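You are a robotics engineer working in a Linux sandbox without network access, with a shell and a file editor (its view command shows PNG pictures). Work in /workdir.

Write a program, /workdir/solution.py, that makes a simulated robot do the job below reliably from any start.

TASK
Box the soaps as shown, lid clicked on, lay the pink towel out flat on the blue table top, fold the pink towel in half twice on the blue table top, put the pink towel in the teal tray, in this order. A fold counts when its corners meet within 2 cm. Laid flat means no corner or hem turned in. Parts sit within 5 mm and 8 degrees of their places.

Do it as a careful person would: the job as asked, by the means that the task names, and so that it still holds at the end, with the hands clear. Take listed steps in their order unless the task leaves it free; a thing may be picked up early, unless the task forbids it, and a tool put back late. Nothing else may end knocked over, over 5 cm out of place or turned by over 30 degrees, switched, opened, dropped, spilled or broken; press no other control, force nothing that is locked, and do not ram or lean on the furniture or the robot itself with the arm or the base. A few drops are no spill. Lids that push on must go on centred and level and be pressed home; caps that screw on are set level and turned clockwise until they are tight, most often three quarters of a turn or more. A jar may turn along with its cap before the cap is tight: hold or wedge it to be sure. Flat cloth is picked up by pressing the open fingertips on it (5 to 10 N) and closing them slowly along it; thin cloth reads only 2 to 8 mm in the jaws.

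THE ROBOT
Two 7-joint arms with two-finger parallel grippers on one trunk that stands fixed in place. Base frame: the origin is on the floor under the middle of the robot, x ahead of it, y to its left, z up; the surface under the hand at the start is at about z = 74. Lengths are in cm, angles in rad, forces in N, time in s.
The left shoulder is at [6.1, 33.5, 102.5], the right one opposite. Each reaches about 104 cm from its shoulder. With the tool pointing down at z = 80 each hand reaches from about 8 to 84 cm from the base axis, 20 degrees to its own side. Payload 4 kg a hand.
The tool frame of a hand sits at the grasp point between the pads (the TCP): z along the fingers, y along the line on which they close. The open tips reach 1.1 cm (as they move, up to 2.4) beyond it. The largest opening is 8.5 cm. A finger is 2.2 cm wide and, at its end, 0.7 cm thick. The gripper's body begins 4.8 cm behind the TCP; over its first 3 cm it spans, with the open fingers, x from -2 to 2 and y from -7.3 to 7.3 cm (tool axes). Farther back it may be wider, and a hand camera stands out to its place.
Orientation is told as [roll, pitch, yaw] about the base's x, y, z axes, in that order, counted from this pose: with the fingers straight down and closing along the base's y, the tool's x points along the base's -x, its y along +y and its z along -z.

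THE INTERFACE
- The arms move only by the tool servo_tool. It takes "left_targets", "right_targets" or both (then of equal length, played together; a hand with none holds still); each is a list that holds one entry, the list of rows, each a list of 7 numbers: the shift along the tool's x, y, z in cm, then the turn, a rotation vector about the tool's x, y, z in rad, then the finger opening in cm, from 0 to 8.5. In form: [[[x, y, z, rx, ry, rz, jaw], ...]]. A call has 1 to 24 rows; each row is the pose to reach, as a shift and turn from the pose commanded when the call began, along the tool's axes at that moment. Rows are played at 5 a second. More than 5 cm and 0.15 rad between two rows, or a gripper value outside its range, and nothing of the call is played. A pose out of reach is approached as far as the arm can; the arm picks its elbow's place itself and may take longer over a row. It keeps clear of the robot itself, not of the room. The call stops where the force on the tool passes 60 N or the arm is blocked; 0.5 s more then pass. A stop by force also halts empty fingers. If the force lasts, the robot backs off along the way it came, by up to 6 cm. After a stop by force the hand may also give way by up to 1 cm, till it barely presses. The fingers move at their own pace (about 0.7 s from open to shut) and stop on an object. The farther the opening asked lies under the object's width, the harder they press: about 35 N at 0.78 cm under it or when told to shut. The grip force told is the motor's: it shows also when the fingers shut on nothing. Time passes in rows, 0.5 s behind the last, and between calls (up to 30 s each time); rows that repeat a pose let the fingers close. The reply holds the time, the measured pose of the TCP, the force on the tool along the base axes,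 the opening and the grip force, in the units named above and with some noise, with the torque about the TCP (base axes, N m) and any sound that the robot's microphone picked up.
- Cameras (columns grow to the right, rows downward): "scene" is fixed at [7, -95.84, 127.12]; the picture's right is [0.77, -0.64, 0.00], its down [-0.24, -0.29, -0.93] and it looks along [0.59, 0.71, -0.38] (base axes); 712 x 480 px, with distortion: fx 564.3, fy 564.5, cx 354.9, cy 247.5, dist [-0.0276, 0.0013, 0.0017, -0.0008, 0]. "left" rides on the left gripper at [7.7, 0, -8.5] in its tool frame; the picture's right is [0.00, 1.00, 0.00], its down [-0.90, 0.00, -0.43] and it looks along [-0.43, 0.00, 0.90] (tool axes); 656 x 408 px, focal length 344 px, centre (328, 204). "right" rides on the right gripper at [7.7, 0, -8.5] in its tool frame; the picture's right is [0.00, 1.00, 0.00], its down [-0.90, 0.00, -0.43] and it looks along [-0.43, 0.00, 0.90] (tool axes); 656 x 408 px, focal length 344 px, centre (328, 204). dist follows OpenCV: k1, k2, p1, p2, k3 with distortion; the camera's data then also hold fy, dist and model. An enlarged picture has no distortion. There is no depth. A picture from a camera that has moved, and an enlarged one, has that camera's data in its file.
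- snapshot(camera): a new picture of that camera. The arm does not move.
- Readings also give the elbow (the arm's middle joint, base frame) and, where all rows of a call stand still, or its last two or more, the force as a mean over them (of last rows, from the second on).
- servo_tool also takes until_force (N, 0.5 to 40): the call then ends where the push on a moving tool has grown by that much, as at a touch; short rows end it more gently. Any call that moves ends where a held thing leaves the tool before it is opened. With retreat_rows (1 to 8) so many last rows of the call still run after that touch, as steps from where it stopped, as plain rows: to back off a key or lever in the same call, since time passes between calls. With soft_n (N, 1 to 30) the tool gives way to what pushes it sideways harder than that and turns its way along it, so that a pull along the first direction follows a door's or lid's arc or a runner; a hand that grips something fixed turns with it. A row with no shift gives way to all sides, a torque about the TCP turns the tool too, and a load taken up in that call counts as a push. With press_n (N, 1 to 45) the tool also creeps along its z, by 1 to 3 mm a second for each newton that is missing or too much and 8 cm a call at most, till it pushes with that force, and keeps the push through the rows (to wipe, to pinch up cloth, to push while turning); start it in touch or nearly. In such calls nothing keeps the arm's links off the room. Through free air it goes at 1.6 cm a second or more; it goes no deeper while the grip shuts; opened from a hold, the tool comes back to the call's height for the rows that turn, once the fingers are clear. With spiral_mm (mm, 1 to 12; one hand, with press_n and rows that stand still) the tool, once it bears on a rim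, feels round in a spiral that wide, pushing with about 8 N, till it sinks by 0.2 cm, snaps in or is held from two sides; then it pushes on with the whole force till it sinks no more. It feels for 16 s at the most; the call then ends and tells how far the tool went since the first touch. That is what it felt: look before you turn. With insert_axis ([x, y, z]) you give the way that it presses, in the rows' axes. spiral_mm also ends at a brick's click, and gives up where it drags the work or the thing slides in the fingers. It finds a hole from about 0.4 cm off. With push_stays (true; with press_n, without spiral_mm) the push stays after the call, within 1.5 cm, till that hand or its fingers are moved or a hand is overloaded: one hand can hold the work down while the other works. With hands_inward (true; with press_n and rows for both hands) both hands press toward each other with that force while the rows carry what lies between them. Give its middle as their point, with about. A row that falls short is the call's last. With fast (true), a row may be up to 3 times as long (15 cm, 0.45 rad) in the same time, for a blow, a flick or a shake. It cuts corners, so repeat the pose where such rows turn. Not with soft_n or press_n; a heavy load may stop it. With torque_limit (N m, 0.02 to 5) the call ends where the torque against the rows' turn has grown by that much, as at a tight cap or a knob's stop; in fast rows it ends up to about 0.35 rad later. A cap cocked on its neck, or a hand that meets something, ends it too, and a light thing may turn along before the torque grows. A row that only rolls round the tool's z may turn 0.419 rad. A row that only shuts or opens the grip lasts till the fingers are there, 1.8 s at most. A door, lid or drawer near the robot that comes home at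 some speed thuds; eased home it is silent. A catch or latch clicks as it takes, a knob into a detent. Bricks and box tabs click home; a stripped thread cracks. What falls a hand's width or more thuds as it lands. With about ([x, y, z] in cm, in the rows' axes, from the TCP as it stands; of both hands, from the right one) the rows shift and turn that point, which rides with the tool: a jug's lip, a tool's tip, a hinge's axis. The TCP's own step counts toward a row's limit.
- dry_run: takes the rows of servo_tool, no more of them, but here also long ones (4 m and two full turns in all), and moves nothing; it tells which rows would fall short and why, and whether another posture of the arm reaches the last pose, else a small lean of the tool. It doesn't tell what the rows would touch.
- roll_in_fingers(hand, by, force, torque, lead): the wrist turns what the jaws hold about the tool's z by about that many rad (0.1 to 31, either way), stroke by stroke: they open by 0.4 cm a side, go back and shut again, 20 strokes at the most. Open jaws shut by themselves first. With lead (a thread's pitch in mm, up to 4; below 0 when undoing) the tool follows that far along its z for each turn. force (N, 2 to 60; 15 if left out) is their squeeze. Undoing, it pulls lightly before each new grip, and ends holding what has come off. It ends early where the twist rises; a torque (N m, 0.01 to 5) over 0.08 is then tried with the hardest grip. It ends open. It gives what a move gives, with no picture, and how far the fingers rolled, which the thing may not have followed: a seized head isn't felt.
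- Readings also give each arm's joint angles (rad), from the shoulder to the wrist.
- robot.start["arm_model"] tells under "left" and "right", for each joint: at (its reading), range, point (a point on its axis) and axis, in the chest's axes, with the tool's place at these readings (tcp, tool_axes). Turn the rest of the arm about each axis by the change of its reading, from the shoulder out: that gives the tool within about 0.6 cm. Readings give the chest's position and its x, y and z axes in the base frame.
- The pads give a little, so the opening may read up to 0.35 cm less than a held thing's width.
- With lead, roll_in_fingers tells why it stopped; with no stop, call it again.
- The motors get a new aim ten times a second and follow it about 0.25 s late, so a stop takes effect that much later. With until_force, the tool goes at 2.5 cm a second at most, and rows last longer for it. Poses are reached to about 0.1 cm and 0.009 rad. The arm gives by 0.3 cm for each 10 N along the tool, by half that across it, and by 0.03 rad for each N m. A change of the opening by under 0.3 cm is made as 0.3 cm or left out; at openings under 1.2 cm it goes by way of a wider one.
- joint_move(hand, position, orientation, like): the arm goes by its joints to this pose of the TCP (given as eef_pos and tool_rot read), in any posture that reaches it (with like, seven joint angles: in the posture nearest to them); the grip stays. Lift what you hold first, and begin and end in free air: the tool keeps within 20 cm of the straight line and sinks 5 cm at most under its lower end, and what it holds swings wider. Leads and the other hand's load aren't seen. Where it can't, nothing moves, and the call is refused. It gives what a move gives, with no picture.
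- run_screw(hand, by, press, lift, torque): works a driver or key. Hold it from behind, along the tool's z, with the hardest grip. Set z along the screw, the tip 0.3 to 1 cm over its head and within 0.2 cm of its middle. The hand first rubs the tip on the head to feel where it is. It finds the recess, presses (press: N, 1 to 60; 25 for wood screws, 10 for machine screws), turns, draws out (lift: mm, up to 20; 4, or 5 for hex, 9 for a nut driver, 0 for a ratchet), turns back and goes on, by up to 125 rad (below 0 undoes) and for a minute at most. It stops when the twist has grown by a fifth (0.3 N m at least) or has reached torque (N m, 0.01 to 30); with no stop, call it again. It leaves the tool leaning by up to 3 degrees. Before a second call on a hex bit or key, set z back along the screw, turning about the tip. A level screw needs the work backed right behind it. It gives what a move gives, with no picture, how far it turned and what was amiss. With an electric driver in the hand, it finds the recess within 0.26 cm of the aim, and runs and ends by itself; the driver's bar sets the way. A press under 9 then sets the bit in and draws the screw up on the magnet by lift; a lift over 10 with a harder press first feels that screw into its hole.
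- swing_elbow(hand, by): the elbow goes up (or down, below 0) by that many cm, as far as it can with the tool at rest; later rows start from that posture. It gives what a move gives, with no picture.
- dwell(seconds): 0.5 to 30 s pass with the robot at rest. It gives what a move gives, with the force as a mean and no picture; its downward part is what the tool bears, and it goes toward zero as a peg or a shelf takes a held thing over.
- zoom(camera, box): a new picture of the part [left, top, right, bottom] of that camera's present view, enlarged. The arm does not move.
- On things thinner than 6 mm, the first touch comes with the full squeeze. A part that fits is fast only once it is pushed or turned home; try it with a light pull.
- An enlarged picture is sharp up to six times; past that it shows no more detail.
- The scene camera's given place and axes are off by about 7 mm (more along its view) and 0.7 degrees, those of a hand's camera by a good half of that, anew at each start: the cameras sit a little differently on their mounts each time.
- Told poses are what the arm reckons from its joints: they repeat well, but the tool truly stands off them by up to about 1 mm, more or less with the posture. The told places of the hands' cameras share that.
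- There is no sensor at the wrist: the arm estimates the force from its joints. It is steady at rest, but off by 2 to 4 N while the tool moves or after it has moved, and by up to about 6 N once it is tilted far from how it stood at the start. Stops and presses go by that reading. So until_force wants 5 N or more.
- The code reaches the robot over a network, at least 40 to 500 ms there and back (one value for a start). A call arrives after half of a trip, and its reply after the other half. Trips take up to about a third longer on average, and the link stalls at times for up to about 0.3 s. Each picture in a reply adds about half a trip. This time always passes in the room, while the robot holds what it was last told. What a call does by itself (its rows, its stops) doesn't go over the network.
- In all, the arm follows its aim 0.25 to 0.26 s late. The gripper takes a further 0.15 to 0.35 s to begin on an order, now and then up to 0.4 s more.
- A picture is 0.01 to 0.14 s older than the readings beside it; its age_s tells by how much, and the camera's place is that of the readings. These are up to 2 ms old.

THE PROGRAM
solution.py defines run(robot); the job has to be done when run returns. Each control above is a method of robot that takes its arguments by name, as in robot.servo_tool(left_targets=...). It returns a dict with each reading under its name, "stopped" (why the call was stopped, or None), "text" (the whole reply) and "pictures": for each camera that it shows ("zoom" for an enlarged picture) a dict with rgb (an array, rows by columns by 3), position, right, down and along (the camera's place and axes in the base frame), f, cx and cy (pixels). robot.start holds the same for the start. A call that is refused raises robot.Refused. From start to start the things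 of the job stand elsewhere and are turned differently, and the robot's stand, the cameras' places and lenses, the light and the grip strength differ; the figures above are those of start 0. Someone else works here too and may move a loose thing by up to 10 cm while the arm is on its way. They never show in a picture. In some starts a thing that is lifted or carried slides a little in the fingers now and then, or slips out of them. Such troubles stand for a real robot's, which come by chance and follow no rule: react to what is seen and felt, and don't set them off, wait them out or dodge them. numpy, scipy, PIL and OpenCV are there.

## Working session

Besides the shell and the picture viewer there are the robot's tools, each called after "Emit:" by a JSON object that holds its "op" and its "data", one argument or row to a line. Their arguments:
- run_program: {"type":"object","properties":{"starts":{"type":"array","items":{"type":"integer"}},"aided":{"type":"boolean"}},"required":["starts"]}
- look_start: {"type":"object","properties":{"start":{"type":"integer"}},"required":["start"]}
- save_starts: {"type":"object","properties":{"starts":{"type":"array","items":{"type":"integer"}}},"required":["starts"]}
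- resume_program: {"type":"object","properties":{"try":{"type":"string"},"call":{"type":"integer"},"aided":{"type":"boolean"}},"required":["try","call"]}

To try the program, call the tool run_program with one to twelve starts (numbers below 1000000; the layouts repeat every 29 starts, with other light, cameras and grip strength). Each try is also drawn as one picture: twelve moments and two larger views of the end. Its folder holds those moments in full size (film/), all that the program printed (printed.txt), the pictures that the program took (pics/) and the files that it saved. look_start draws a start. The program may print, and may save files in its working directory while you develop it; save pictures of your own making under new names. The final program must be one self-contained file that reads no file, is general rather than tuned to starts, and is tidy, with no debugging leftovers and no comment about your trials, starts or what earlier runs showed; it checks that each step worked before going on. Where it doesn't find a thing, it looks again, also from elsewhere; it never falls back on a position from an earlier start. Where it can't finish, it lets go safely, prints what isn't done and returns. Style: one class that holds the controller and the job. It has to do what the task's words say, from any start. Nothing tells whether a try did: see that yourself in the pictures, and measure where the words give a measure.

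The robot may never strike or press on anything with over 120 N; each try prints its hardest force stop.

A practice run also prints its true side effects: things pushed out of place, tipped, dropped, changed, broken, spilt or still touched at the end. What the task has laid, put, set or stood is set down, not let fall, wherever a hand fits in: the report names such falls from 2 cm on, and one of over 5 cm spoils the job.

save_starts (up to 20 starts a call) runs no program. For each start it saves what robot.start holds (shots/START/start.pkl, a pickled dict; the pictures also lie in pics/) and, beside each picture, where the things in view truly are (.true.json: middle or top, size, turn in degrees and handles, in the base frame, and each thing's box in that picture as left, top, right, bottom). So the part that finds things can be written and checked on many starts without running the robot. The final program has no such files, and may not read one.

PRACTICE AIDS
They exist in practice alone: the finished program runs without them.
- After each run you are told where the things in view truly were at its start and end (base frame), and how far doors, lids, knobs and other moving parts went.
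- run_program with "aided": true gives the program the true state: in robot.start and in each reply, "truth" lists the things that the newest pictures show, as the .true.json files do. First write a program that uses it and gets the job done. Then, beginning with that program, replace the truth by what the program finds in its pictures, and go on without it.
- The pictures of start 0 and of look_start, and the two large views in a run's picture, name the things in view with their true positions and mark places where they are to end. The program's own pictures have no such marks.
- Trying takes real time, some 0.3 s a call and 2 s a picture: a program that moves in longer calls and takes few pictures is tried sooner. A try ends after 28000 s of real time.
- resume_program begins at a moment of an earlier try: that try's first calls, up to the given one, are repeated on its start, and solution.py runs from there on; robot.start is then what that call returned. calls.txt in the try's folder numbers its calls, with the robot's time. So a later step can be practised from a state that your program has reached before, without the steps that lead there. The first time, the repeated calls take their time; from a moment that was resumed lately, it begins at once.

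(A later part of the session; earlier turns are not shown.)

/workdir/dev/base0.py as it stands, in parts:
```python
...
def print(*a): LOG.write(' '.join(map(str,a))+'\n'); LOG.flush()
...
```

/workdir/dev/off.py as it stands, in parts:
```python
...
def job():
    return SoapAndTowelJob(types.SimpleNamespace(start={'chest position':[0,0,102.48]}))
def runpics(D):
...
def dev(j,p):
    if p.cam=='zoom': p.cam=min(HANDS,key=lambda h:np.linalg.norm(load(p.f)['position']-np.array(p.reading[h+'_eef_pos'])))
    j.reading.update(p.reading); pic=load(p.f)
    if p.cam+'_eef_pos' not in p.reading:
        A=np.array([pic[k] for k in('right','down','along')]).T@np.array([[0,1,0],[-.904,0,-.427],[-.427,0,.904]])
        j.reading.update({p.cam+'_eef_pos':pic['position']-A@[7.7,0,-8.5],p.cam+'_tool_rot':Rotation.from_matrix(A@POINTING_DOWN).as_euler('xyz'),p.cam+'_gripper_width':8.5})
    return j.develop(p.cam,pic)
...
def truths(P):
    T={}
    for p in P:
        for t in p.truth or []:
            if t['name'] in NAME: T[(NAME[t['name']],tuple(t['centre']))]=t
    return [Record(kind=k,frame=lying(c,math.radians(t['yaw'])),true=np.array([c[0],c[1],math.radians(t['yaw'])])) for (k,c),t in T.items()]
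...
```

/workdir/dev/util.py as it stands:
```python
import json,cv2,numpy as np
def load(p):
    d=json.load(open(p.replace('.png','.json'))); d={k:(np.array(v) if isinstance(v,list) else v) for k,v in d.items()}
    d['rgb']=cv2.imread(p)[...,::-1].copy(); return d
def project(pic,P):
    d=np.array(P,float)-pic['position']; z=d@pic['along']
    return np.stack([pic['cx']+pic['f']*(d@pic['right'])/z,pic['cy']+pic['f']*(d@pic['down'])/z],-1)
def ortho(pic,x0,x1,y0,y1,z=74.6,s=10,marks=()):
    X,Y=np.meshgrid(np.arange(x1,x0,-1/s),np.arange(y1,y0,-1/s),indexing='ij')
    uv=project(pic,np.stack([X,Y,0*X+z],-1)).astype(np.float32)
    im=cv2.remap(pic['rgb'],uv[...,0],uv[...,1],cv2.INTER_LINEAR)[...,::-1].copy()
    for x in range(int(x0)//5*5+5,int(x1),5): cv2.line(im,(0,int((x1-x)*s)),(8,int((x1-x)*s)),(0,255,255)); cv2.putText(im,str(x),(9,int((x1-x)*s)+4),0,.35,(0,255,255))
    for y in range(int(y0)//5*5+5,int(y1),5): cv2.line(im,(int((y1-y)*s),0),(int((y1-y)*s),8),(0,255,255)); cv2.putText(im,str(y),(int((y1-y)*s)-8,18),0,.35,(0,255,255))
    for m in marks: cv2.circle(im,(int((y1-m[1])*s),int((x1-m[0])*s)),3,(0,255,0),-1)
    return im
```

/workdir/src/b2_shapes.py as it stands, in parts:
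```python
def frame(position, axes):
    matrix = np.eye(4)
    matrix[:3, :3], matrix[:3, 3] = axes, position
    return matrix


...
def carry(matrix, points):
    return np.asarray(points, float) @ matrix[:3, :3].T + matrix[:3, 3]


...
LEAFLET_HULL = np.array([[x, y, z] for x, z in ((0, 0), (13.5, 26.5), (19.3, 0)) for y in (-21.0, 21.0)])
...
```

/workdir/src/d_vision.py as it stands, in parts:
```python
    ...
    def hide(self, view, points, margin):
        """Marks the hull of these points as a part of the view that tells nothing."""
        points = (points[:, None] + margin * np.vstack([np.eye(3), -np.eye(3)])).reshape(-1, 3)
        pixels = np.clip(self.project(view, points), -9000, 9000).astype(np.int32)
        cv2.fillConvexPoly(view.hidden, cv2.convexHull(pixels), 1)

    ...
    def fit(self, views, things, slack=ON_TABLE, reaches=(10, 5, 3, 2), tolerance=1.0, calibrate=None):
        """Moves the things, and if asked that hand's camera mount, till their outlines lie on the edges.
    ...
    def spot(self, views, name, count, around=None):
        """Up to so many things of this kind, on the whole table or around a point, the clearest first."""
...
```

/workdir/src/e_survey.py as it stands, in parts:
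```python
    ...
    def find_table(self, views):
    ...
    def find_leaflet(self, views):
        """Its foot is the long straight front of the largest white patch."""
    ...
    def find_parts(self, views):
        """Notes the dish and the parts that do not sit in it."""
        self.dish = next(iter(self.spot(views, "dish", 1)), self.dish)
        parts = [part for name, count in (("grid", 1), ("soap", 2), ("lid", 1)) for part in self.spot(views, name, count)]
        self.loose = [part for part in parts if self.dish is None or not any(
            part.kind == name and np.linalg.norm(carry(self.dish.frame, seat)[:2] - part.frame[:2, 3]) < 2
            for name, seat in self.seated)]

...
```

```bash
cd /workdir && cat src/g_towel_eye.py src/h_towel.py
```

```text
    # ------------------------------------------------------------------ seeing the towel

    def see_towel(self, height=TABLE + 0.5, overhang=3.0):
        """The towel's outline at this height, from as many views as it takes to see all of it."""
        cells = self.cells((self.table.near - overhang, -60), (self.table.near + 52, self.table.left), height)
        search = [(self.table.near + 18, y) for y in (0, 25, -18)]
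        views, target = [], self.cloth.mean(axis=0) if len(self.cloth) else search[0]
        for _ in range(5):
            views.append(self.overlook("left", (target[0] + 1, max(target[1], -15)), 115))
            towel = self.trace_towel(views, cells)
            if towel is not None and towel.unseen is None:
                break
            target = search[len(views) % 3] if towel is None else towel.unseen
        if towel is None:
            raise RuntimeError("the towel is not to be seen")
        self.cloth = towel.area
        cells[..., 2] = TABLE + 3.5
        towel.tray, towel.box = (
            cells[::2, ::2][ndimage.binary_opening(self.vote(views, [colour], cells) > 0.5, iterations=4)[::2, ::2], :2]
            for colour in ("teal", "yellow"))
        towel.tray = towel.tray[np.linalg.norm(towel.tray - self.tray.frame[:2, 3], axis=1) < 28]
        self.clutter = np.concatenate([towel.tray, towel.box])
        return towel

    def trace_towel(self, views, cells):
        """The outline (anticlockwise, CELL apart), how sharply it turns, and where stripes end on it."""
        pink = ndimage.binary_opening(self.vote(views, ["pink"], cells) > 0)
        mask = cv2.morphologyEx(pink.astype(np.uint8), cv2.MORPH_CLOSE, np.ones((9, 9))) > 0
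        mask = ndimage.binary_fill_holes(largest(mask & (self.vote(views, ["blue", "teal"], cells) <= 0)))
        if mask.sum() * CELL ** 2 < 60:
            return None
        cut = ndimage.binary_dilation(mask, iterations=2) & (self.vote(views, [], cells) == 0)
        border = max(cv2.findContours(mask.astype(np.uint8), cv2.RETR_EXTERNAL, cv2.CHAIN_APPROX_NONE)[0], key=len)
        border = ndimage.gaussian_filter1d(cells[border[::-1, 0, 1], border[::-1, 0, 0], :2], 1.0, axis=0, mode="wrap")
        border = border if cv2.contourArea(border.astype(np.float32), True) > 0 else border[::-1]
        run = np.r_[0, np.cumsum(np.linalg.norm(np.diff(border, axis=0), axis=1))]
        outline = np.stack([np.interp(np.arange(0, run[-1], CELL), run, part) for part in border.T], axis=1)
        before, after = outline - np.roll(outline, 9, axis=0), np.roll(outline, -9, axis=0) - outline
        bend = nearest(bearing(after.T) - bearing(before.T), 0)
        inward = heading(bearing(before.T) + (bend + PI) / 2).T
        outline -= inward * CELL / 2
        probes = np.pad(outline[:, None] + inward[:, None] * np.array([[0.7], [1.1], [1.5]]), ((0, 0), (0, 0), (0, 1)),
                        constant_values=cells[0, 0, 2])
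        redness = np.max([np.where(self.sample(view.hidden, pixels, 1.0) < 0.5,
                                   self.sample(np.log(view.rgb[..., 0] / view.rgb[..., 1]), pixels), -1)
                          for view in views for pixels in [self.project(view, probes)]], axis=0).mean(axis=1)
        pale, count = ndimage.label(ndimage.uniform_filter1d(redness, 3) < 0.6 * np.median(redness))
        return Record(outline=outline, bend=bend, inward=inward, area=cells[::4, ::4][mask[::4, ::4], :2],
                      stripes=[int(np.flatnonzero(pale == k + 1).mean()) for k in range(count)],
                      unseen=cells[cut, :2].mean(axis=0) if cut.sum() > 4 else None, views=views)

    @staticmethod
    def likeliest_hem(towel, suspects):
        """The two outline points, anticlockwise, that are likeliest the corners of one hem, rather of a long one.

        They are sharp, a hem's length apart with the stripe half way, and not near points that have let down before.
        """
        bend, count = towel.bend, len(towel.outline)
        peaks = np.flatnonzero((bend == ndimage.maximum_filter1d(bend, 21, mode="wrap")) & (bend > 0.3))

        def worth(ends):
            length, *marks = (np.array([ends[1], *towel.stripes]) - ends[0]) % count * CELL
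            halves = np.array([99.0] + [part for mark in marks if mark < length for part in (mark, length - mark)])
            size = max(np.exp(-((halves - 0.49 * hem) / 2) ** 2).max() - ((length - 0.96 * hem) / 7) ** 2 - dislike
                       for hem, dislike in zip(TOWEL, (0, 0.9)))
            passed = bend[peaks][((peaks - ends[0]) % count * CELL < length) & (peaks != ends[0])]
            doubts = sum(np.linalg.norm(towel.outline[end] - point) < 5.5 for end in ends for point in suspects)
            return 1.5 * np.minimum(bend[list(ends)], 1.45).sum() + size - np.maximum(passed - 0.6, 0).sum() - 0.5 * doubts

        return max(itertools.permutations(peaks, 2), key=worth)

    @staticmethod
    def quadrangle(towel):
        """The outline as four sides between its corners: near left, near right, far right, far left.

        Each corner lies where the last stretches of its two hems meet; gaps tell how much cloth is missing there.
        """
        outline, count = towel.outline, len(towel.outline)
        box = cv2.boxPoints(cv2.minAreaRect(outline.astype(np.float32))).astype(float)
        box = box[np.argsort((bearing((box - box.mean(axis=0)).T) - PI / 2) % (2 * PI))]
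        tips = [int(np.argmax(outline @ (unit(box[k] - box[k - 1]) + unit(box[k] - box[k - 3])))) for k in range(4)]
        corners, stray = [], 0.0
        for tip, following in zip(tips, tips[1:] + tips[:1]):
            hems = [outline[(tip + way * np.arange(4, 22)) % count] for way in (-1, 1)]
            normals = np.array([np.linalg.svd(hem - hem.mean(axis=0))[2][1] for hem in hems])
            offsets = [normal @ hem.mean(axis=0) for normal, hem in zip(normals, hems)]
            corner = np.linalg.lstsq(normals, offsets, rcond=None)[0]
            corners.append(corner if np.linalg.norm(corner - outline[tip]) < 1.5 else outline[tip])
            side = np.roll(outline, -tip, axis=0)[:(following - tip) % count + 1] - outline[tip]
            stray = max(stray, abs(side @ leftward(unit(side[-1]))).max())
        corners = np.array(corners)
        return Record(corners=corners, gaps=np.linalg.norm(corners - outline[tips], axis=1), stray=stray,
                      bends=towel.bend[tips], sides=np.linalg.norm(np.roll(corners, -1, axis=0) - corners, axis=1))

    def see_corner(self, hand, corner, outwards, top):
        """Traces a near corner in an enlarged view from outside it."""
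        self.get_ready(hand)
        self.travel(hand, [*corner + np.array([7, 2]) @ outwards, 99], bearing(-outwards[1]), jaw=OPEN, rest=2)
        x, y = self.project(self.look(hand), [*corner - 2 * outwards.sum(axis=0), top])
        box = [int(value) for value in (x - 130, max(y - 80, 0), x + 130, max(y - 80, 0) + 160)]
        view = self.develop(hand, self.call("zoom", camera=hand, box=box)["pictures"]["zoom"])
        return self.trace_corner(view, corner, outwards, top)

    def trace_corner(self, view, corner, outwards, top):
        """The places that the cloth covers near this corner, between these two outward ways, and its top layer's corner.

        Seen from outside, each hem is a dark line: the top layer reaches as far as the first ones.
        """
        offsets = np.mgrid[-7:4:0.05, -7:4:0.05].transpose(1, 2, 0)
        places = corner + offsets @ outwards
        middle, upper = (self.project(view, np.pad(places + slant @ outwards, ((0, 0), (0, 0), (0, 1)), constant_values=height))
                         for slant, height in zip(HEM_SLANTS, ((TABLE + top) / 2, top)))
        cloth, layer = (self.sample(view.masks["pink"], pixels) > 0.5 for pixels in (middle, upper))
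        light = np.log(self.sample(view.rgb[..., 0], upper, 1.0))
        for image, inside in ((light, layer), (light.T, layer.T)):
            smooth = ndimage.gaussian_filter(image, (0.8, 3))
            inside[3:-1] &= smooth[:-4] - smooth[4:] < 0.07
        cloth, layer = (np.vstack([corner - 7 * outwards.sum(axis=0), places[largest(ndimage.binary_opening(mask, np.ones((9, 9))), within)]])
                        for mask, within in ((cloth, True), (layer, offsets.max(axis=-1) < -5)))
        return cloth, outermost(layer, outwards.sum(axis=0))

    def layer_corners(self, hand, corner, outwards, top, covered=()):
        """The corners of the covered layers as last seen, but within the outline, then those that stand out, then the top one."""
        cloth, upper = self.see_corner(hand, corner, outwards, top)
        near = np.vstack([cloth[np.linalg.norm(cloth - upper, axis=1) < 3.5], upper])
        return np.array([cloth[np.linalg.norm(cloth - point, axis=1).argmin()] for point in covered]
                        + [outermost(near, heading(angle) @ outwards) for angle in (0.35, PI / 2 - 0.35)] + [upper])

    @staticmethod
    def corners_meet(points):
        return pdist(points).max() < MEETING

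    # ------------------------------------------------------------------ handling cloth

    @staticmethod
    def hem_bite(point, inward, yaw, depth=2.3, jaw=4.5, lean=0.1):
        """A bite on a hem: the inner finger stays at this depth while the outer one scoops the hem up against it.

        A bite has the hand's yaw, lean and opening, and where the TCP is with the fingers open and with them shut.
        """
        anchor = point + depth * inward
        open_, shut = (anchor - inward * (tip_length(gap) * math.sin(lean) + gap / 2 * math.cos(lean)) for gap in (jaw, 0.5))
        return Record(open=open_, shut=shut, jaw=jaw, lean=inward * lean, yaw=nearest(bearing(inward) + PI / 2, yaw, PI))

    def bite_room(self, bite):
        return self.hand_room([*bite.open, TABLE + tip_length(bite.jaw)], bite.yaw, bite.lean, bite.jaw,
                              besides=[self.tray, self.dish], cloth=False)

    def pinch(self, bites, force, height):
        """Presses the open fingertips on the cloth and shuts them; gives the hands that have caught nothing."""
        for hand in bites:
            self.get_ready(hand)
        for hand, bite in bites.items():
            self.travel(hand, self.drawn_in(hand, [*bite.open, 86], bite.lean), bite.yaw, bite.lean, bite.jaw)
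        self.move({hand: [dict(at=[*bite.open, height])] for hand, bite in bites.items()}, pace=1.5, until_force=12)
        force = self.bear_down(bites, force)
        for rows in (int(min(bite.jaw for bite in bites.values()) / 0.37), 5, 5):
            if self.move({hand: [dict(at=[*bite.shut, self.position(hand)[2] + 0.1], jaw=0)] for hand, bite in bites.items()},
                         rows=rows, rest=2, press_n=force):
                break
        self.move({hand: [dict(by=[0, 0, 1.5])] for hand in bites}, rows=2, rest=1)
        empty = [hand for hand in bites if not self.hold_cloth([hand])]
        if empty:
            self.release(bites)
        return empty

    def hold_cloth(self, hands):
        return all(self.width(hand) > 0.12 for hand in hands)

    def lead(self, ways, **options):
        """Moves hands that hold cloth through their waypoints; tells whether they still hold it."""
        for _ in range(3):
            if self.move(ways, **options) or not self.hold_cloth(ways):
                break
            ways = {hand: way[-1:] for hand, way in ways.items()}
        return self.hold_cloth(ways)

    def release(self, hands, jaw=4.0):
        self.move({hand: [dict(jaw=jaw)] for hand in hands}, rows=4, rest=2)
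        self.move({hand: [dict(by=[0, 0, 2]), dict(by=[0, 0, 7])] for hand in hands}, pace=2)

    def stroke(self, strokes, force, top):
        """Slides cloth under the shut fingertips. Each hand is given a point on it and a shift."""
        for hand in strokes:
            self.get_ready(hand)
        for hand, (point, _) in strokes.items():
            self.travel(hand, [*point, 86], -SIDE[hand] * PI / 2, self.lean_to_reach(hand, [*point, 86]), 0)
        self.move({hand: [dict(at=[*point, top + 3])] for hand, (point, _) in strokes.items()}, pace=2)
        force = self.bear_down(strokes, force)
        self.move({hand: [dict(by=[*shift, 0])] for hand, (_, shift) in strokes.items()}, pace=0.4, rest=1, press_n=force)
        self.move({hand: [dict(by=[0, 0, 1.5]), dict(by=[0, 0, 6])] for hand in strokes}, pace=2)

    # ------------------------------------------------------------------ laying the towel out

    def find_tray(self):
        """Finds the tray anew and gives a view of it."""
        for point, height in [(self.tray.frame[:2, 3], 104)] + [((self.table.near + 22, y), 112) for y in (-45, -25)]:
            view = self.overlook("right", point, height)
            if self.refit(self.without_towel(view), self.tray):
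                return view
        raise RuntimeError("the tray is not to be seen")

    @staticmethod
    def without_towel(view):
        towel = ndimage.binary_dilation(ndimage.binary_opening(view.masks["pink"]), iterations=4)
        return Record(**dict(vars(view), hidden=view.hidden | towel))

    def make_room(self, towel):
        """Keeps the towel's lane clear of the tray, and takes the box out of it; tells whether it was out."""
        tray, box = (spots[spots[:, 0] < self.far_line() + 4, 1] for spots in (towel.tray, towel.box))
        self.lane = np.clip(tray.max(initial=-99) + 4 + TOWEL[0] / 2, self.lane, 17)
        if box.min(initial=99) > self.lane + TOWEL[0] / 2 + 5:
            return True
        self.clutter = towel.tray
        self.park_box()
        return False

    def far_line(self):
        """Where the far hem is to lie: the near one on the table, the hands clear of the leaflet and within reach."""
        foot = carry(self.leaflet, np.linspace(*LEAFLET_HULL[:2], 15))
        front = foot[abs(foot[:, 1] - self.lane) < TOWEL[0] / 2 + 4, 0].min(initial=200)
        x, y, _ = self.shoulder["right"]
        reach = x + math.sqrt(REACH ** 2 - (self.lane - TOWEL[0] / 2 - y) ** 2) - 4
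        return self.table.near + np.clip(min(front - 2.8, reach) - self.table.near, 30.3, 33.5)

    def spread_towel(self):
        """Lays the towel out by two corners and smooths it, over and over till it is flat; gives its corners."""
        tugs, suspects = 0, []
        for _ in range(16):
            self.stand_by("right")
            if not tugs:
                self.check_leaflet()
            towel = self.see_towel()
            shape = self.quadrangle(towel)
            if tugs and self.is_spread(shape, 1.0) and shape.corners[:, 0].min() > self.table.near - 0.3:
                return shape.corners
            if not self.make_room(towel):
                continue
            if tugs < 2 and self.is_spread(shape, 3.2):
                self.smooth_out(shape.corners)
                tugs += 1
                continue
            tugs = 0
            if (self.beyond_rim(towel.area) < -1).mean() > 0.2:
                self.take_out(towel)
            elif (towel.outline[:, 0] < self.table.near + 0.6).sum() * CELL > 6:
                self.draw_clear(towel, towel.outline[towel.outline[:, 0].argmin()])
            else:
                suspects = self.take_and_lay(towel, suspects)
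        raise RuntimeError("the towel does not lie flat")

    @staticmethod
    def is_spread(shape, slack):
        """Whether the outline has the towel's size and four whole corners."""
        return (abs(shape.sides - np.tile(TOWEL, 2) - 0.3).max() < slack and shape.gaps.max() < 0.6 + slack / 5
                and shape.stray < 1 + slack / 2)

    def take_and_lay(self, towel, suspects):
        """One try at laying the towel out; gives the points that are not to be trusted as corners next time."""
        ends = self.likeliest_hem(towel, suspects)
        first, last = towel.outline[list(ends)]
        # With the corners one behind the other, the hand on their side takes the far one.
        hands = HANDS if (first - last) @ [0.3 * np.sign(first[1] + last[1]), 1] > 0 else HANDS[::-1]
        bites = {}
        for hand, end, way in zip(hands, ends, (1, -1)):
            misses = sum(np.linalg.norm(towel.outline[end] - point) < 3 for point in suspects)
            choices = [self.corner_bite(hand, towel, end, way, pointed) for pointed in (True, False)]
            bites[hand] = choices[(misses + (towel.bend[end] < 1.7)) % 2]
        cramped = [bite for bite in bites.values() if self.bite_room(bite) < 0.7]
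        if cramped:
            self.draw_clear(towel, cramped[0].open)
            return []
        empty = self.pinch(bites, 7.5, TABLE + 5.5)
        if empty:
            return suspects + [point for hand, point in zip(hands, (first, last)) if hand in empty]
        self.lay_out(bites)
        left, right = (self.position(hand)[:2] for hand in HANDS)
        return [] if np.linalg.norm(left - right) < TOWEL[1] else 2 * [left, right]

    def corner_bite(self, hand, towel, end, way, pointed):
        """A bite across a pointed corner, or on the hem that runs this way round from a square one.

        Its heading is the hand's yaw once the hem is stretched from left to right, and its ease the turn
        with which the corner lies down square.
        """
        point, facing = towel.outline[end], -SIDE[hand] * PI / 2
        if pointed:
            line = towel.inward[end]
            bite = Record(open=point + 1.6 * line, shut=point + 1.6 * line, jaw=5.5, lean=UPRIGHT, ease=PI / 4)
        else:
            line = unit(towel.outline[(end + 16 * way) % len(towel.outline)] - towel.outline[(end + 4 * way) % len(towel.outline)])
            bite = self.hem_bite(point + 1.8 * line, way * leftward(line), 0)
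            bite.ease = 0.0
        swing, easy = nearest(bearing(line) - facing, 0), self.easy_yaw(hand, point)
        bite.heading = min((facing, facing + PI), key=lambda yaw: max(abs(nearest(yaw, easy) + swing - easy), 2.2))
        bite.yaw = bite.heading + swing
        if not self.reaches(hand, [*point, 86], bite.lean):
            bite.lean = self.lean_to_reach(hand, [*point, 86])
            bite.open, bite.shut = bite.open - 2.2 * bite.lean, bite.shut - 2.2 * bite.lean
        return bite

    def draw_clear(self, towel, corner):
        """Slides the heap toward the middle of its lane, away from what this corner lies against."""
        middle = towel.area.mean(axis=0)
        way = unit(np.array([self.table.near + 17, self.lane]) - corner)
        self.stroke({"left": ((2 * middle + corner) / 3, 7 * way)}, 6, TABLE + 4)

    def beyond_rim(self, points):
        """How far these points lie outside the tray's rim; below zero inside it."""
        inside = (points - self.tray.frame[:2, 3]) @ self.tray.frame[:2, :2]
        return (abs(inside) - KINDS["tray"].size[:2] / 2).max(axis=1)

    def take_out(self, towel):
        """Lifts the towel out of the tray by the top layer's near left corner, so that it falls open."""
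        self.stand_by("left")
        self.find_tray()
        firm = np.minimum(KDTree(towel.outline).query(towel.area)[0], abs(self.beyond_rim(towel.area)))
        point = towel.area[np.argmax(towel.area @ [-1, 1] + 9 * np.minimum(firm, 3))] + [1, 0]
        if not self.pinch({"right": self.top_bite("right", point, [1, 0])}, 6, TABLE + 7):
            self.lead({"right": [dict(at=[*self.tray.frame[:2, 3], TABLE + 25]), dict(by=[0, 0, 24])]}, pace=2)
            self.trail("right")

    def lay_out(self, bites):
        """Hangs the stretched towel over the table's edge and draws it up onto the top."""
        def both(*stations):
            return {hand: [dict(at=[self.table.near + x, self.lane + SIDE[hand] * half, z], lean=(lean, 0),
                                yaw=bite.heading - SIDE[hand] * bite.ease * eased) for x, z, lean, eased in stations]
                    for hand, bite in bites.items()}

        half = np.clip(np.linalg.norm(self.position("left") - self.position("right")), 26, 30) / 2
        self.lead({hand: [dict(by=[0, 0, 12], lean=self.lean_to_reach(hand, self.position(hand) + [0, 0, 12]))] for hand in HANDS})
        self.lead(both((16, 111, 0.2, 0)))
        slack = None
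        while half < 23.5 and self.hold_cloth(HANDS):
            half += 0.7
            self.lead(both((16, 111, 0.2, 0)), rest=2)
            pull = (self.reading["right_force"][1] - self.reading["left_force"][1]) / 2
            slack = pull if slack is None else min(slack, pull)
            if pull > min(slack + 2.5, 5):
                break
        half -= 0.3
        reach = self.far_line() - self.table.near - 3.5
        if self.hold_cloth(HANDS) and self.lead(both((-2, 110, 0, 0)), pace=2.5):
            self.lead(both((-2, 92, 0, 0), (5, 86, 0, 0), (15, 80, 0, 0), (24, 78, 0, 0.4), (reach, 77.2, 0, 1)), pace=2.5)
        if all(self.position(hand)[2] < 80 for hand in HANDS):
            self.move({hand: [dict(jaw=6)] for hand in HANDS}, rows=12, press_n=self.bear_down(HANDS, 5))
            self.release(HANDS, 6)
        else:
            self.trail(max(HANDS, key=lambda hand: (self.hold_cloth([hand]), not self.is_wound_up(hand))))
        self.cloth = np.array([[self.far_line() - TOWEL[1] / 2, self.lane]])

    def trail(self, hand):
        """Lays the towel down on the table from this hand alone."""
        other = HANDS[hand == "left"]
        self.go(other, dict(jaw=OPEN), rows=3, rest=2)
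        self.stand_by(other)
        near, side = self.table.near, SIDE[hand]
        self.lead({hand: [dict(at=[near + 10, self.lane - 4 * side, 116], lean=(0.2, 0))]}, pace=2.5)
        self.lead({hand: [dict(at=[near + 14, self.lane, 96]), dict(at=[near + 26, self.lane + 14 * side, 78.5], lean=UPRIGHT)]}, pace=2.5)
        self.release([hand])
        self.cloth = np.array([[near + 18, self.lane]])

    def smooth_out(self, corners):
        """Draws the far corners outward under the shut fingertips, which pulls ridges flat."""
        strokes = {}
        for hand, k in zip(HANDS, (3, 2)):
            outward = unit(unit(corners[k] - corners[k - 1]) + unit(corners[k] - corners[k - 3]))
            strokes[hand] = corners[k] - 1.8 * outward, [np.clip(self.far_line() - corners[k, 0], 0.8, 6), 1.8 * SIDE[hand]]
        self.stroke(strokes, 4, TABLE + 0.6)
```

```bash
cd /workdir && cat src/i_fold.py src/j_tray.py src/k_job.py; cat dev/full.py; cat res.sh; cat dev/off.py
```

```text
    # ------------------------------------------------------------------ folding

    def carry_over(self, bites, goals, rise, landing, power=1.0, stages=range(1, 9)):
        """Carries the pinched hem over in an arc of eight stages."""
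        shares = (1 - np.cos(np.array(stages) * PI / 8)) / 2
        self.lead({hand: [dict(at=[*bite.shut + (goals[hand] - bite.shut) * share, landing + rise * abs(math.sin(PI * share)) ** power],
                               lean=bite.lean * (1 - share) + 0.14 * unit(goals[hand] - bite.shut) * share) for share in shares]
                   for hand, bite in bites.items()}, pace=2)

    def lay_hem(self, outwards, jaw):
        """One finger of each hand pins the cloth down while the other, as it opens, brushes the hem out flat."""
        force = self.bear_down(outwards, 4)
        self.move({hand: [dict(by=[*outward * (jaw - 0.5) / 2, 0], jaw=jaw)] for hand, outward in outwards.items()},
                  rows=int(2.2 * jaw), rest=2, press_n=force)
        self.move({hand: [dict(by=[0, 0, 2]), dict(by=[0, 0, 7])] for hand in outwards}, pace=2)

    def lean_along_hem(self, hand, bite, along):
        """Leans the hand out along the hem, which leaves the bite as it is, till it reaches there."""
        step = 0.04 * along * np.sign(along @ (bite.open - self.shoulder[hand][:2]))
        for _ in range(7):
            if not self.reaches(hand, [*bite.open, TABLE + 3], bite.lean):
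                bite.lean, bite.open, bite.shut = bite.lean + step, bite.open - 2.2 * step, bite.shut - 2.2 * step

    def fold_forward(self, corners):
        """Lays the far hem on the near one. Gives each side's lower and upper corner, or None where they do not meet.

        The upper layer goes a little to the right, since the second fold will push its left end out.
        """
        def goals(targets):
            return {hand: target + LANDING[hand][0] * along - LANDING[hand][1] * inwards[hand] for hand, target in zip(HANDS, targets)}

        along = unit(corners[1] - corners[0])
        inwards = dict(zip(HANDS, map(unit, corners[:2] - corners[[3, 2]])))
        outwards = {hand: np.array([-leftward(along), -SIDE[hand] * along]) for hand in HANDS}
        bites = {hand: self.hem_bite(far + 1.6 * SIDE[hand] * unit(corners[2] - corners[3]), inwards[hand], -SIDE[hand] * PI / 2)
                 for hand, far in zip(HANDS, corners[[3, 2]])}
        for hand in HANDS:
            self.lean_along_hem(hand, bites[hand], along)
        if self.pinch(bites, 8, TABLE + 4.5):
            return None
        self.carry_over(bites, goals(corners), 9, TABLE + 3.7, stages=range(1, 6))
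        # Pinching drags the towel, so the near corners are looked for anew.
        lower = [outermost(self.trace_corner(self.look(hand), near, outwards[hand], TABLE + 0.7)[0], outwards[hand].sum(axis=0))
                 for hand, near in zip(HANDS, corners)]
        lower = [seen if np.linalg.norm(seen - near) < 3 else near for seen, near in zip(lower, corners)]
        self.carry_over(bites, goals(lower), 9, TABLE + 3.7, stages=range(6, 9))
        self.lay_hem(inwards, 5)
        ends = {hand: self.layer_corners(hand, near, outwards[hand], TABLE + 1.4, [near]) for hand, near in zip(HANDS, lower)}
        return {hand: end[[0, -1]] for hand, end in ends.items()} if all(map(self.corners_meet, ends.values())) else None

    def fold_sideways(self, corners, ends):
        """Lays the left end on the right one; tells whether the four corners meet."""
        start, end = np.array([0.58, 0.42]) @ corners[[[0, 3], [1, 2]]]
        inward = unit(end - start)
        outwards = np.array([-leftward(inward), inward])
        bites = {"left": self.hem_bite(start, inward, PI, 4.5, 6.0, 0.05)}
        if self.pinch(bites, 8, TABLE + 4.6):
            return False
        lower = ends["right"] + self.see_corner("right", ends["right"][1], outwards, TABLE + 1.3)[1] - ends["right"][1]
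        self.stand_by("right")
        aside, deep = outwards @ (start - ends["left"].mean(axis=0))
        self.carry_over(bites, {"left": lower.mean(axis=0) + np.array([aside, -SHORT - deep]) @ outwards}, 12, TABLE + 4.9, 0.5)
        self.lay_hem({"left": inward}, OPEN)
        self.stand_by("left")
        return self.corners_meet(self.layer_corners("right", lower[1], outwards, TABLE + 2.6, lower))

    def fold_twice(self, corners):
        """Gives the folded towel's corners, or None where a fold has not come out."""
        ends = self.fold_forward(corners)
        half = ends and self.see_rectangle(HALF, TABLE + 1.1)
        quarter = half and self.fold_sideways(half.corners, ends) and self.see_rectangle(QUARTER, TABLE + 1.6)
        return quarter.corners if quarter else None

    def see_rectangle(self, size, height):
        """The towel's shape, if it has about this size."""
        self.stand_by("right")
        shape = self.quadrangle(self.see_towel(height))
        return shape if abs(shape.sides - np.tile(size, 2)).max() < 2 and shape.stray < 2 else None

    def top_bite(self, hand, point, line):
        """A bite along this line with both fingers on the cloth, which catches the top layer alone."""
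        return Record(open=point, shut=point, jaw=4.0, lean=np.zeros(2),
                      yaw=nearest(bearing(line) + PI / 2, self.easy_yaw(hand, point), PI))

    def unfold(self):
        """Turns the top layers back, so that the towel can be laid out anew."""
        self.stand_by("right")
        shape = self.quadrangle(self.see_towel(TABLE + 1.2))
        if abs(shape.sides - np.tile(QUARTER, 2)).max() < 6:
            start, end = np.array([0.3, 0.7]) @ shape.corners[[[1, 2], [0, 3]]]
            self.turn_back({"left": (start, unit(end - start))}, TOWEL[0], TABLE + 2.4)
            shape = self.quadrangle(self.see_towel(TABLE + 1.2))
        if abs(shape.sides - np.tile(HALF, 2)).max() < 7:
            along = unit(shape.corners[1] - shape.corners[0])
            self.turn_back({hand: (corner + 3 * SIDE[hand] * along, leftward(along))
                            for hand, corner in zip(HANDS, shape.corners)}, TOWEL[1], TABLE + 1.2)

    def turn_back(self, hems, span, top):
        """Each hand takes the top layer behind a point of its hem and lays it open, this far across."""
        for depth in (3.5, 5.0):
            bites = {hand: self.top_bite(hand, point + depth * inward, inward) for hand, (point, inward) in hems.items()}
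            if not self.pinch(bites, 6, top + 3.2):
                limits = self.far_line() - 3, self.lane + TOWEL[0] / 2
                goals = {hand: np.minimum(point + (span - depth) * inward, limits) for hand, (point, inward) in hems.items()}
                self.carry_over(bites, goals, 0.32 * span, top + 2.5)
                self.move({hand: [dict(jaw=3.5), dict(by=[0, 0, 0.5]), dict(by=[*4 * inward, 0])] for hand, (_, inward) in hems.items()}, rows=3)
                self.release(bites)
                break
        self.stand_by("right")

    # ------------------------------------------------------------------ into the tray

    def put_in_tray(self, corners):
        """Tells whether the folded towel has come to lie in the tray as it was."""
        self.find_tray()
        self.stand_by("right")
        corners = self.bring_to_edge(corners, length := np.linalg.norm(corners[1] - corners[0]))
        if corners is None or not self.take_folded(corners):
            self.release(["right"])
            return False
        self.lay_in_tray(corners, length)
        return self.lies_in_tray()

    def lies_in_tray(self):
        """Looks whether all of the towel is within the rim, with its corners together."""
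        view, middle = self.find_tray(), self.tray.frame[:2, 3]
        towel = self.trace_towel([view], self.cells(middle - 25, middle + 25, TRAY_FLOOR + 1.5))
        if towel is None:
            return False
        self.cloth, way = towel.area, heading(self.tray_way())
        if self.beyond_rim(towel.outline).max() > 0 or not 0.78 < len(towel.area) / np.prod(QUARTER) < 1.2:
            return False
        outwards = np.array([-way, leftward(way)])
        corner = outermost(towel.outline, outwards.sum(axis=0))
        return self.corners_meet(self.layer_corners("right", corner, outwards, TRAY_FLOOR + 2.6))

    def tray_way(self):
        """The bearing of the tray's length, away from the robot."""
        return nearest(yaw_of(self.tray.frame) + PI / 2, 0, PI)

    def swivel(self, middle, facing, goal):
        """Under the open fingertips, turns the end that faces this way toward the robot and slides the towel to the goal."""
        yaw = nearest(facing + PI / 2, self.easy_yaw("left", middle) + nearest(facing - PI, 0) / 2, PI)
        twist = nearest(PI - facing, 0)
        self.get_ready("left")
        self.travel("left", [*middle, 86], yaw, jaw=OPEN)
        self.go("left", dict(at=[*middle, TABLE + 4.4]), pace=2)
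        force = self.bear_down(["left"], 5)
        height = self.position("left")[2]
        spot = [max(middle[0], self.table.near + 13) if abs(twist) > 0.5 else middle[0], goal[1], height]
        self.go("left", dict(at=spot), dict(yaw=yaw + twist / 2), dict(yaw=yaw + twist), dict(at=[*goal, height]),
                pace=0.6, rows=2 + int(6 * abs(twist)), rest=1, press_n=force)
        self.go("left", dict(by=[0, 0, 1.5]), dict(by=[0, 0, 7]), pace=2)

    def bring_to_edge(self, corners, length):
        """Brings the folded towel's open end over the table's edge; gives its corners there, or None."""
        goal = np.array([self.table.near - OVERHANG + length / 2, -3.0])
        middle, facing = corners.mean(axis=0), bearing(corners[1] + corners[2] - corners[0] - corners[3])
        for _ in range(4):
            self.swivel(middle, facing, goal)
            corners = self.quadrangle(self.see_towel(TABLE + 1.6, 9)).corners
            facing = bearing(corners[0] + corners[1] - corners[2] - corners[3])
            middle = corners[2:].mean(axis=0)
            middle += heading(facing) * (length / 2 + (corners[3] - middle) @ heading(facing))
            if abs(middle[0] - goal[0]) < 0.7 and abs(middle[1] - goal[1]) < 3 and abs(nearest(facing - PI, 0)) < 0.12:
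                return corners
        return None

    @staticmethod
    def scoop_pose(finger, yaw, jaw, lean):
        """The waypoint at which a hand that leans this way has its upper fingertip at this point."""
        axis = tool_axes(0, heading(yaw) * lean)[:, 2]
        across = np.array([*heading(yaw) * math.cos(lean), math.sin(lean)])
        return dict(at=np.asarray(finger) - across * max(jaw, 1.6) / 2 - axis * tip_length(jaw), yaw=yaw - PI / 2,
                    lean=heading(yaw) * lean, jaw=jaw)

    def take_folded(self, corners):
        """Takes all layers of the overhanging end between the fingers and lifts them; tells whether they hang."""
        def pose(x, z, jaw, lean=0.9):
            return self.scoop_pose([self.table.near + x, corners[0, 1] - GRIP_INSET, TABLE + z], 0, jaw, lean)

        def beside_edge(jaw, z=3.0, lean=0.9):
            return pose(max(jaw, 1.6) * math.cos(lean) - 0.5, z, jaw, lean)

        self.stand_by("left")
        self.stand_by("right")
        self.go("right", pose(8, 22, OPEN, 0.3), pose(2, 10, OPEN))
        self.go("right", pose(1, 3.2, OPEN), pace=2, until_force=15)
        self.go("right", beside_edge(OPEN), pace=0.6, until_force=10)
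        # The lower finger rises along the table's edge, so that it lifts the drooping layers and does not tuck them.
        self.go("right", beside_edge(3.0), rows=14, rest=1)
        # The layers keep their ends together only if they are clamped with about the bend that they are let go with.
        lean = self.tray_lean() + 0.15
        self.go("right", beside_edge(2.8, 2.3, lean), rows=8, rest=1)
        for _ in range(3):
            if self.go("right", beside_edge(1.6, 1.8, lean), beside_edge(0, 1.8, lean), rows=4, rest=2):
                break
        return self.lead({"right": [pose(1, 5, 0, lean), pose(5, 11, 0, lean), pose(12, 16, 0, 0.5)]}, pace=1.5)

    def tray_lean(self):
        """How far the hand may lean in the tray before its wrist comes too near the shoulder."""
        return np.clip((self.tray.frame[0, 3] - 37.5) / WRIST, 0.25, 0.6)

    def lay_in_tray(self, corners, length):
        """Lowers the hanging towel into the tray, far end first, and draws the fingers out from it."""
        def pose(x, y, z, lean=self.tray_lean(), jaw=0.0):
            finger = carry(lying(self.tray.frame[:2, 3], self.tray_way(), TRAY_FLOOR), [x, y, z])
            return self.scoop_pose(finger, self.tray_way(), jaw, lean)

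        aside = np.linalg.norm(corners[3] - corners[2]) / 2 - GRIP_INSET + 0.3
        end = OVERHANG + 1.7 - length / 2
        for _ in range(3):
            before = self.tray.frame
            self.lead({"right": [pose(4, aside, 19, 0.25)]}, pace=2)
            if self.refit(self.without_towel(self.look("right")), self.tray) and np.linalg.norm((self.tray.frame - before)[:2, 3]) < 2:
                break
        self.lead({"right": [pose(7, -4, 19, 0.3), pose(7, -4, 16, 0.3)]}, pace=1.5)
        self.lead({"right": [pose(4.5, -1.5, 14, 0.4), pose(1, 1.2, 10.5)]}, pace=1.0)
        self.lead({"right": [pose(end + 1.5, aside - 0.7, 5), pose(end, aside, 2.4)]}, pace=1.0)
        self.go("right", pose(end, aside, 1.8), pace=0.3, until_force=8)
        self.go("right", *[pose(end, aside, 1.8, math.asin(1.4 / (jaw + 0.7)), jaw) for jaw in np.arange(2, 6.1, 0.5)], rows=2, rest=2)
        self.go("right", dict(by=[0, 0, 2]), dict(by=[0, 0, 9]), pace=1.5)

    # ------------------------------------------------------------------ the job

    def work(self):
        try:
            self.survey()
            self.stand_by("right")
            self.box_soaps()
            self.finish_towel()
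        except (RuntimeError, self.robot.Refused) as trouble:
            print("Stopped:", trouble)
        try:
            self.clear_hands()
        except self.robot.Refused as trouble:
            print("The hands are not clear:", trouble)
        if self.steps_done < len(STEPS):
            print("Not done:", "; ".join(STEPS[self.steps_done:]))

    def finish_towel(self):
        """Does the towel's steps in their order, and begins again with the first where one has not come out."""
        for _ in range(ATTEMPTS):
            self.steps_done = 1
            flat = self.spread_towel()
            self.steps_done = 2
            folded = self.fold_twice(flat)
            if folded is None:
                self.unfold()
                continue
            self.steps_done = 3
            if self.put_in_tray(folded):
                self.steps_done = 4
                return
        raise RuntimeError("the towel's corners do not stay together")

    def clear_hands(self):
        """Sets down what is still held and draws both hands back."""
        if self.held is not None:
            self.put_aside()
        for hand in HANDS:
            if self.jaw[hand] == 0 and self.hold_cloth([hand]):
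                self.trail(hand)
        for hand in HANDS:
            self.stand_by(hand)


def run(robot):
    SoapAndTowelJob(robot).work()
def dump(j,P,name):
    _pk.dump({k:v for k,v in vars(j).items() if k not in('robot','view') and not callable(v)},open(name+'.pkl','wb')); log('DUMP',name,'call',P.n)
START=int(_os.getcwd().split('start')[-1].split('/')[0]) if 'start' in _os.getcwd() else -1
def C(P): return np.array(P.T['pink towel'][0]['own_corners'])
def J(x): return str(np.round(x,1).tolist()).replace(' ','')
HOOK=lambda j,P,S:None
def run(robot):
    import traceback,glob
    t0=_time.time(); P=Proxy(robot); robot.start.setdefault('chest position',[0,0,102.48]); j=SoapAndTowelJob(P); S=Record(k=None,est=[],n=0)
    def hands(): return ' '.join('%s %s w%.2f'%(h[0],J(j.pose(h)[:4]),j.width(h)) for h in HANDS)
    def four(tag,out,ok):
        T=C(P)[S.k,:2]; R=(T-T[1])@np.array([out,-leftward(out)]).T
        log(tag,ok,'gap %.2f'%pdist(T).max(),'est',J(S.est[-1:]),'o/u/l',J(R[[0,3,2]]),'z',J(C(P)[S.k[[0,3,2,1]],2]-74)); S.est=[]
    def after(n):
        if n=='make_room': return 'lane %.1f near %.1f far %.1f '%(j.lane,j.table.near,j.far_line())
        if n=='see_towel': return '\n      '+true_towel(P)
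        if n in('pinch','lay_out','take_folded','trail'): return hands()
    def wrap(n,post):
        f=getattr(j,n)
        def g(*a,**k): r=f(*a,**k); post(r,*a); return r
        setattr(j,n,g)
    def flat(c):
        S.k=np.linalg.norm(c[:,None]-C(P)[:,:2],axis=2).argmin(1); S.F=C(P)[S.k,:2]; S.n+=1; log('FLAT open',P.T['pink towel'][0]['lies_open'],'top',P.T['pink towel'][0]['top_z'],'t %.0f'%P.t); dump(j,P,'flat%d'%S.n)
    def half(e,c):
        A=np.array([-unit(c[0]-c[3]),-unit(c[1]-c[0])]).T; T=C(P)[S.k,:2]
        log('HALF',e is not None,'gaps',J([np.linalg.norm(T[3]-T[0]),np.linalg.norm(T[2]-T[1])]),'est',J(S.est),'L,R',J((T[[3,2]]-T[:2])@A),'crept',J((T-S.F)[:2]@A)); S.est=[]
    def edge(c,_,l):
        if c is not None: four('EDGE',unit(c[0]-c[3]),''); j.E=(c,l,S.k); dump(j,P,'edge%d'%S.n)
    def final(r):
        t=P.T['teal tray'][0]; four('FINAL',-heading(j.tray_way()),r); dump(j,P,'tray%d'%S.n); log('  area %.2f lean %.2f'%(len(j.cloth)/np.prod(QUARTER),j.tray_lean()),'rim',J(j.beyond_rim(C(P)[:,:2])))
    if 'truth' in robot.start:
        wrap('corners_meet',lambda r,p:S.est.append(pdist(p).max())); wrap('spread_towel',flat); wrap('fold_forward',half)
        wrap('fold_sideways',lambda r,c,e:four('QUARTER',-leftward(unit(c[2]-c[1])),r)); wrap('lies_in_tray',final); wrap('box_soaps',lambda r:dump(j,P,'boxed'))
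        wrap('see_rectangle',lambda r,s,h:r or log('UNF shape')); wrap('bring_to_edge',edge)
    trace(j,P,'settle_posture install slide look_round park_box make_room draw_clear take_folded lay_in_tray unfold turn_back take_out trail find_tray see_towel quadrangle pinch smooth_out lay_out'.split(),after)
    try:
        if robot.start.get('t',1)>0:
            runs,name=open('/workdir/tmp/resume.txt').read().split(); f=[g for r in runs.split(',') for g in glob.glob('/workdir/runs/%s_start%d/%s.pkl'%(r,START,name))][0]
            vars(j).update(_pk.load(open(f,'rb'))); P.R.update({k:v for k,v in j.reading.items() if k not in('pictures','truth','text','arm_model')})
            j.survey=j.box_soaps=lambda:None
            if name[:4]=='edge':
                c,l,S.k=j.E; j.finish_towel=lambda:(j.take_folded(c),j.lay_in_tray(c,l),j.lies_in_tray())
        HOOK(j,P,S); j.work(); dump(j,P,'end')
    except Exception: log(traceback.format_exc()); print(traceback.format_exc()[-200:])
    log('END',_time.strftime('%T'),P.t,int(_time.time()-t0),'steps',j.steps_done)
#!/bin/bash
for d in /workdir/runs/$1*; do echo "== ${d##*/} $(grep -c lay_out $d/log.txt) lays, $(grep -c 'slide ' $d/log.txt) slides, $(grep -c look_round $d/log.txt) looks, $(grep -c 'pinch  -> \[[lr]' $d/log.txt) misses"; grep -h "^FLAT\|^  area\|^HALF\|^QUARTER\|^UNF\|^FINAL\|Error\|^END\|${2:-zzzz}" $d/log.txt | sed 's/, /,/g' | cut -c1-${W:-160}; done
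import sys,glob,time,pickle,types,os,json; sys.path.insert(0,'/workdir/dev')
import os as _o; _o.path.exists("/workdir/tmp/m.png") and _o.remove("/workdir/tmp/m.png")
from util import load
_F=[f for f in sorted(glob.glob('/workdir/src/*.py'))]
exec(''.join(open(f).read() for f in _F))
def job():
    return SoapAndTowelJob(types.SimpleNamespace(start={'chest position':[0,0,102.48]}))
def runpics(D):
    S=pickle.load(open(D+'/shots.pkl','rb')); F=sorted(glob.glob(D+'/pics/*.png'),key=lambda f:(int(f.split('/')[-1].split('_')[0]),f)); out=[]
    k=0
    for s in S:
        for c in sorted(s['cams']):
            f=F[k]; k+=1
            assert c in f,(c,f)
            out.append(Record(f=f,cam=c,truth=s['truth'],reading=s['reading'],n=s['n']))
    return out
COL={'pink':(180,100,255),'blue':(160,80,30),'teal':(200,200,0),'green':(0,200,0),'yellow':(0,220,255),'white':(255,255,255)}
def labels(v):
    im=np.zeros(v.rgb.shape,np.uint8)
    for c,m in v.masks.items(): im[m]=COL[c]
    im[v.hidden]=im[v.hidden]//2+np.array([0,0,80],np.uint8); return im
def bgr(v): return np.clip(v.rgb[...,::-1]*100,0,255).astype(np.uint8).copy()
def mont(ims,cols,scale=1,out='/workdir/tmp/m.png'):
    h=max(i.shape[0] for i in ims); w=max(i.shape[1] for i in ims)
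    ims=[cv2.copyMakeBorder(i,0,h-i.shape[0],0,w-i.shape[1],0) for i in ims]
    while len(ims)%cols: ims.append(ims[0]*0)
    m=np.vstack([np.hstack(ims[i:i+cols]) for i in range(0,len(ims),cols)])
    cv2.imwrite(out,cv2.resize(m,None,fx=scale,fy=scale,interpolation=cv2.INTER_AREA))
def dev(j,p):
    if p.cam=='zoom': p.cam=min(HANDS,key=lambda h:np.linalg.norm(load(p.f)['position']-np.array(p.reading[h+'_eef_pos'])))
    j.reading.update(p.reading); pic=load(p.f)
    if p.cam+'_eef_pos' not in p.reading:
        A=np.array([pic[k] for k in('right','down','along')]).T@np.array([[0,1,0],[-.904,0,-.427],[-.427,0,.904]])
        j.reading.update({p.cam+'_eef_pos':pic['position']-A@[7.7,0,-8.5],p.cam+'_tool_rot':Rotation.from_matrix(A@POINTING_DOWN).as_euler('xyz'),p.cam+'_gripper_width':8.5})
    return j.develop(p.cam,pic)
NAME={'soap dish':'dish','soap dish lid':'lid','drain grid':'grid','green soap':'soap','teal tray':'tray'}
def truths(P):
    T={}
    for p in P:
        for t in p.truth or []:
            if t['name'] in NAME: T[(NAME[t['name']],tuple(t['centre']))]=t
    return [Record(kind=k,frame=lying(c,math.radians(t['yaw'])),true=np.array([c[0],c[1],math.radians(t['yaw'])])) for (k,c),t in T.items()]
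def err(t): return np.round([*(t.frame[:2,3]-t.true[:2]),math.degrees(nearest(yaw_of(t.frame)-t.true[2],0,PI))],2).tolist()
def draw(j,v,things,im=None,s=1):
    im=bgr(v) if im is None else im
    im=cv2.resize(im,None,fx=s,fy=s,interpolation=cv2.INTER_CUBIC)
    for t in things:
        for pc in KINDS[t.kind].pieces:
            h=cv2.convexHull(((j.project(v,carry(t.frame,pc))+.5)*s-.5).astype(np.float32))
            cv2.polylines(im,[np.clip(h*16,-1e5,1e5).astype(np.int32)],True,(0,0,255),1,cv2.LINE_AA,4)
    c,_=cv2.findContours(cv2.resize(v.hidden,None,fx=s,fy=s),0,1); cv2.drawContours(im,c,-1,(0,255,0),1)
    return im
def restore(D,name='boxed'):
    P=runpics(D); j=job(); vars(j).update(pickle.load(open(D+'/'+name+'.pkl','rb'))); return j,P
def topview(j,v,c,z,R=22,s=10):
    x,y=np.meshgrid(np.arange(R,-R,-1/s),np.arange(R,-R,-1/s),indexing='ij')
    im=np.clip(j.sample(v.rgb,j.project(v,np.stack([x+c[0],y+c[1],x*0+z],-1)))[...,::-1]*110,0,255).astype(np.uint8).copy()
    return im,lambda q:(int(round((R-(q[1]-c[1]))*s)),int(round((R-(q[0]-c[0]))*s)))
def show_towel(j,v,tw,C=None,z=75,R=22,s=10):
    im,px=topview(j,v,tw.area.mean(0),z,R,s)
    for q in tw.outline[::3]: cv2.circle(im,px(q),1,(255,255,0),-1)
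    for k in tw.stripes: cv2.circle(im,px(tw.outline[k]),5,(255,0,0),2)
    for k in j.likeliest_hem(tw,[]): cv2.arrowedLine(im,px(tw.outline[k]),px(tw.outline[k]+3*tw.inward[k]),(0,0,255),2); cv2.putText(im,'%.1f'%tw.bend[k],px(tw.outline[k]+5*tw.inward[k]),0,0.4,(0,0,0))
    for i,q in enumerate(C if C is not None else []): cv2.circle(im,px(q),3,(0,255,0),-1); cv2.putText(im,'%d'%i,px(q),0,0.45,(0,255,255))
    return im
```

```bash
cd /workdir && cp -r src bak/src_0550 && cat dev/ed.py && cat > tmp/t13.py <<'E'
exec(open('/workdir/dev/off.py').read())
import sys
P=runpics('/workdir/runs/054_start13'); j=job()
V=[dev(j,p) for p in P[:8]]
L=[v for v in V if v.hand=='left']; R=[v for v in V if v.hand=='right']
j.find_table(L+R); j.find_leaflet([L[-1],R[-1]])
for v in L+R: j.hide(v,carry(j.leaflet,LEAFLET_HULL),0.8)
for name,c in (('dish',1),('grid',1),('soap',2),('lid',1)):
    print(name,[(np.round(t.frame[:2,3],1).tolist(),round(t.match,2)) for t in j.spot(L,name,c)])
print([(t.kind,t.true) for t in truths(P)])
j.find_parts(L)
j.fit(L,j.loose,reaches=(14,10,6,3,2),calibrate='left'); print(j.mount)
for name,c in (('dish',1),('grid',1),('soap',2),('lid',1)):
    print(name,[(np.round(t.frame[:2,3],1).tolist(),round(t.match,2)) for t in j.spot(L,name,c)])
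print([(np.round(t.frame[:2,3],1).tolist(),round(t.match,2)) for t in j.spot(R,'tray',1)])
E
python3 tmp/t13.py
```

```text
def sub(p,a,b):
    p='/workdir/src/'+[f for f in __import__('os').listdir('/workdir/src') if f.startswith(p)][0]
    s=open(p).read(); assert s.count(a)==1,(p,s.count(a),a); open(p,'w').write(s.replace(a,b))Traceback (most recent call last):
  File "/workdir/tmp/t13.py", line 4, in <module>
    V=[dev(j,p) for p in P[:8]]
       ~~~^^^^^
  File "<string>", line 35, in dev
  File "<string>", line 415, in develop
  File "<string>", line 424, in hide
  File "<string>", line 431, in project
  File "<string>", line 428, in camera
KeyError: 'scene'
```

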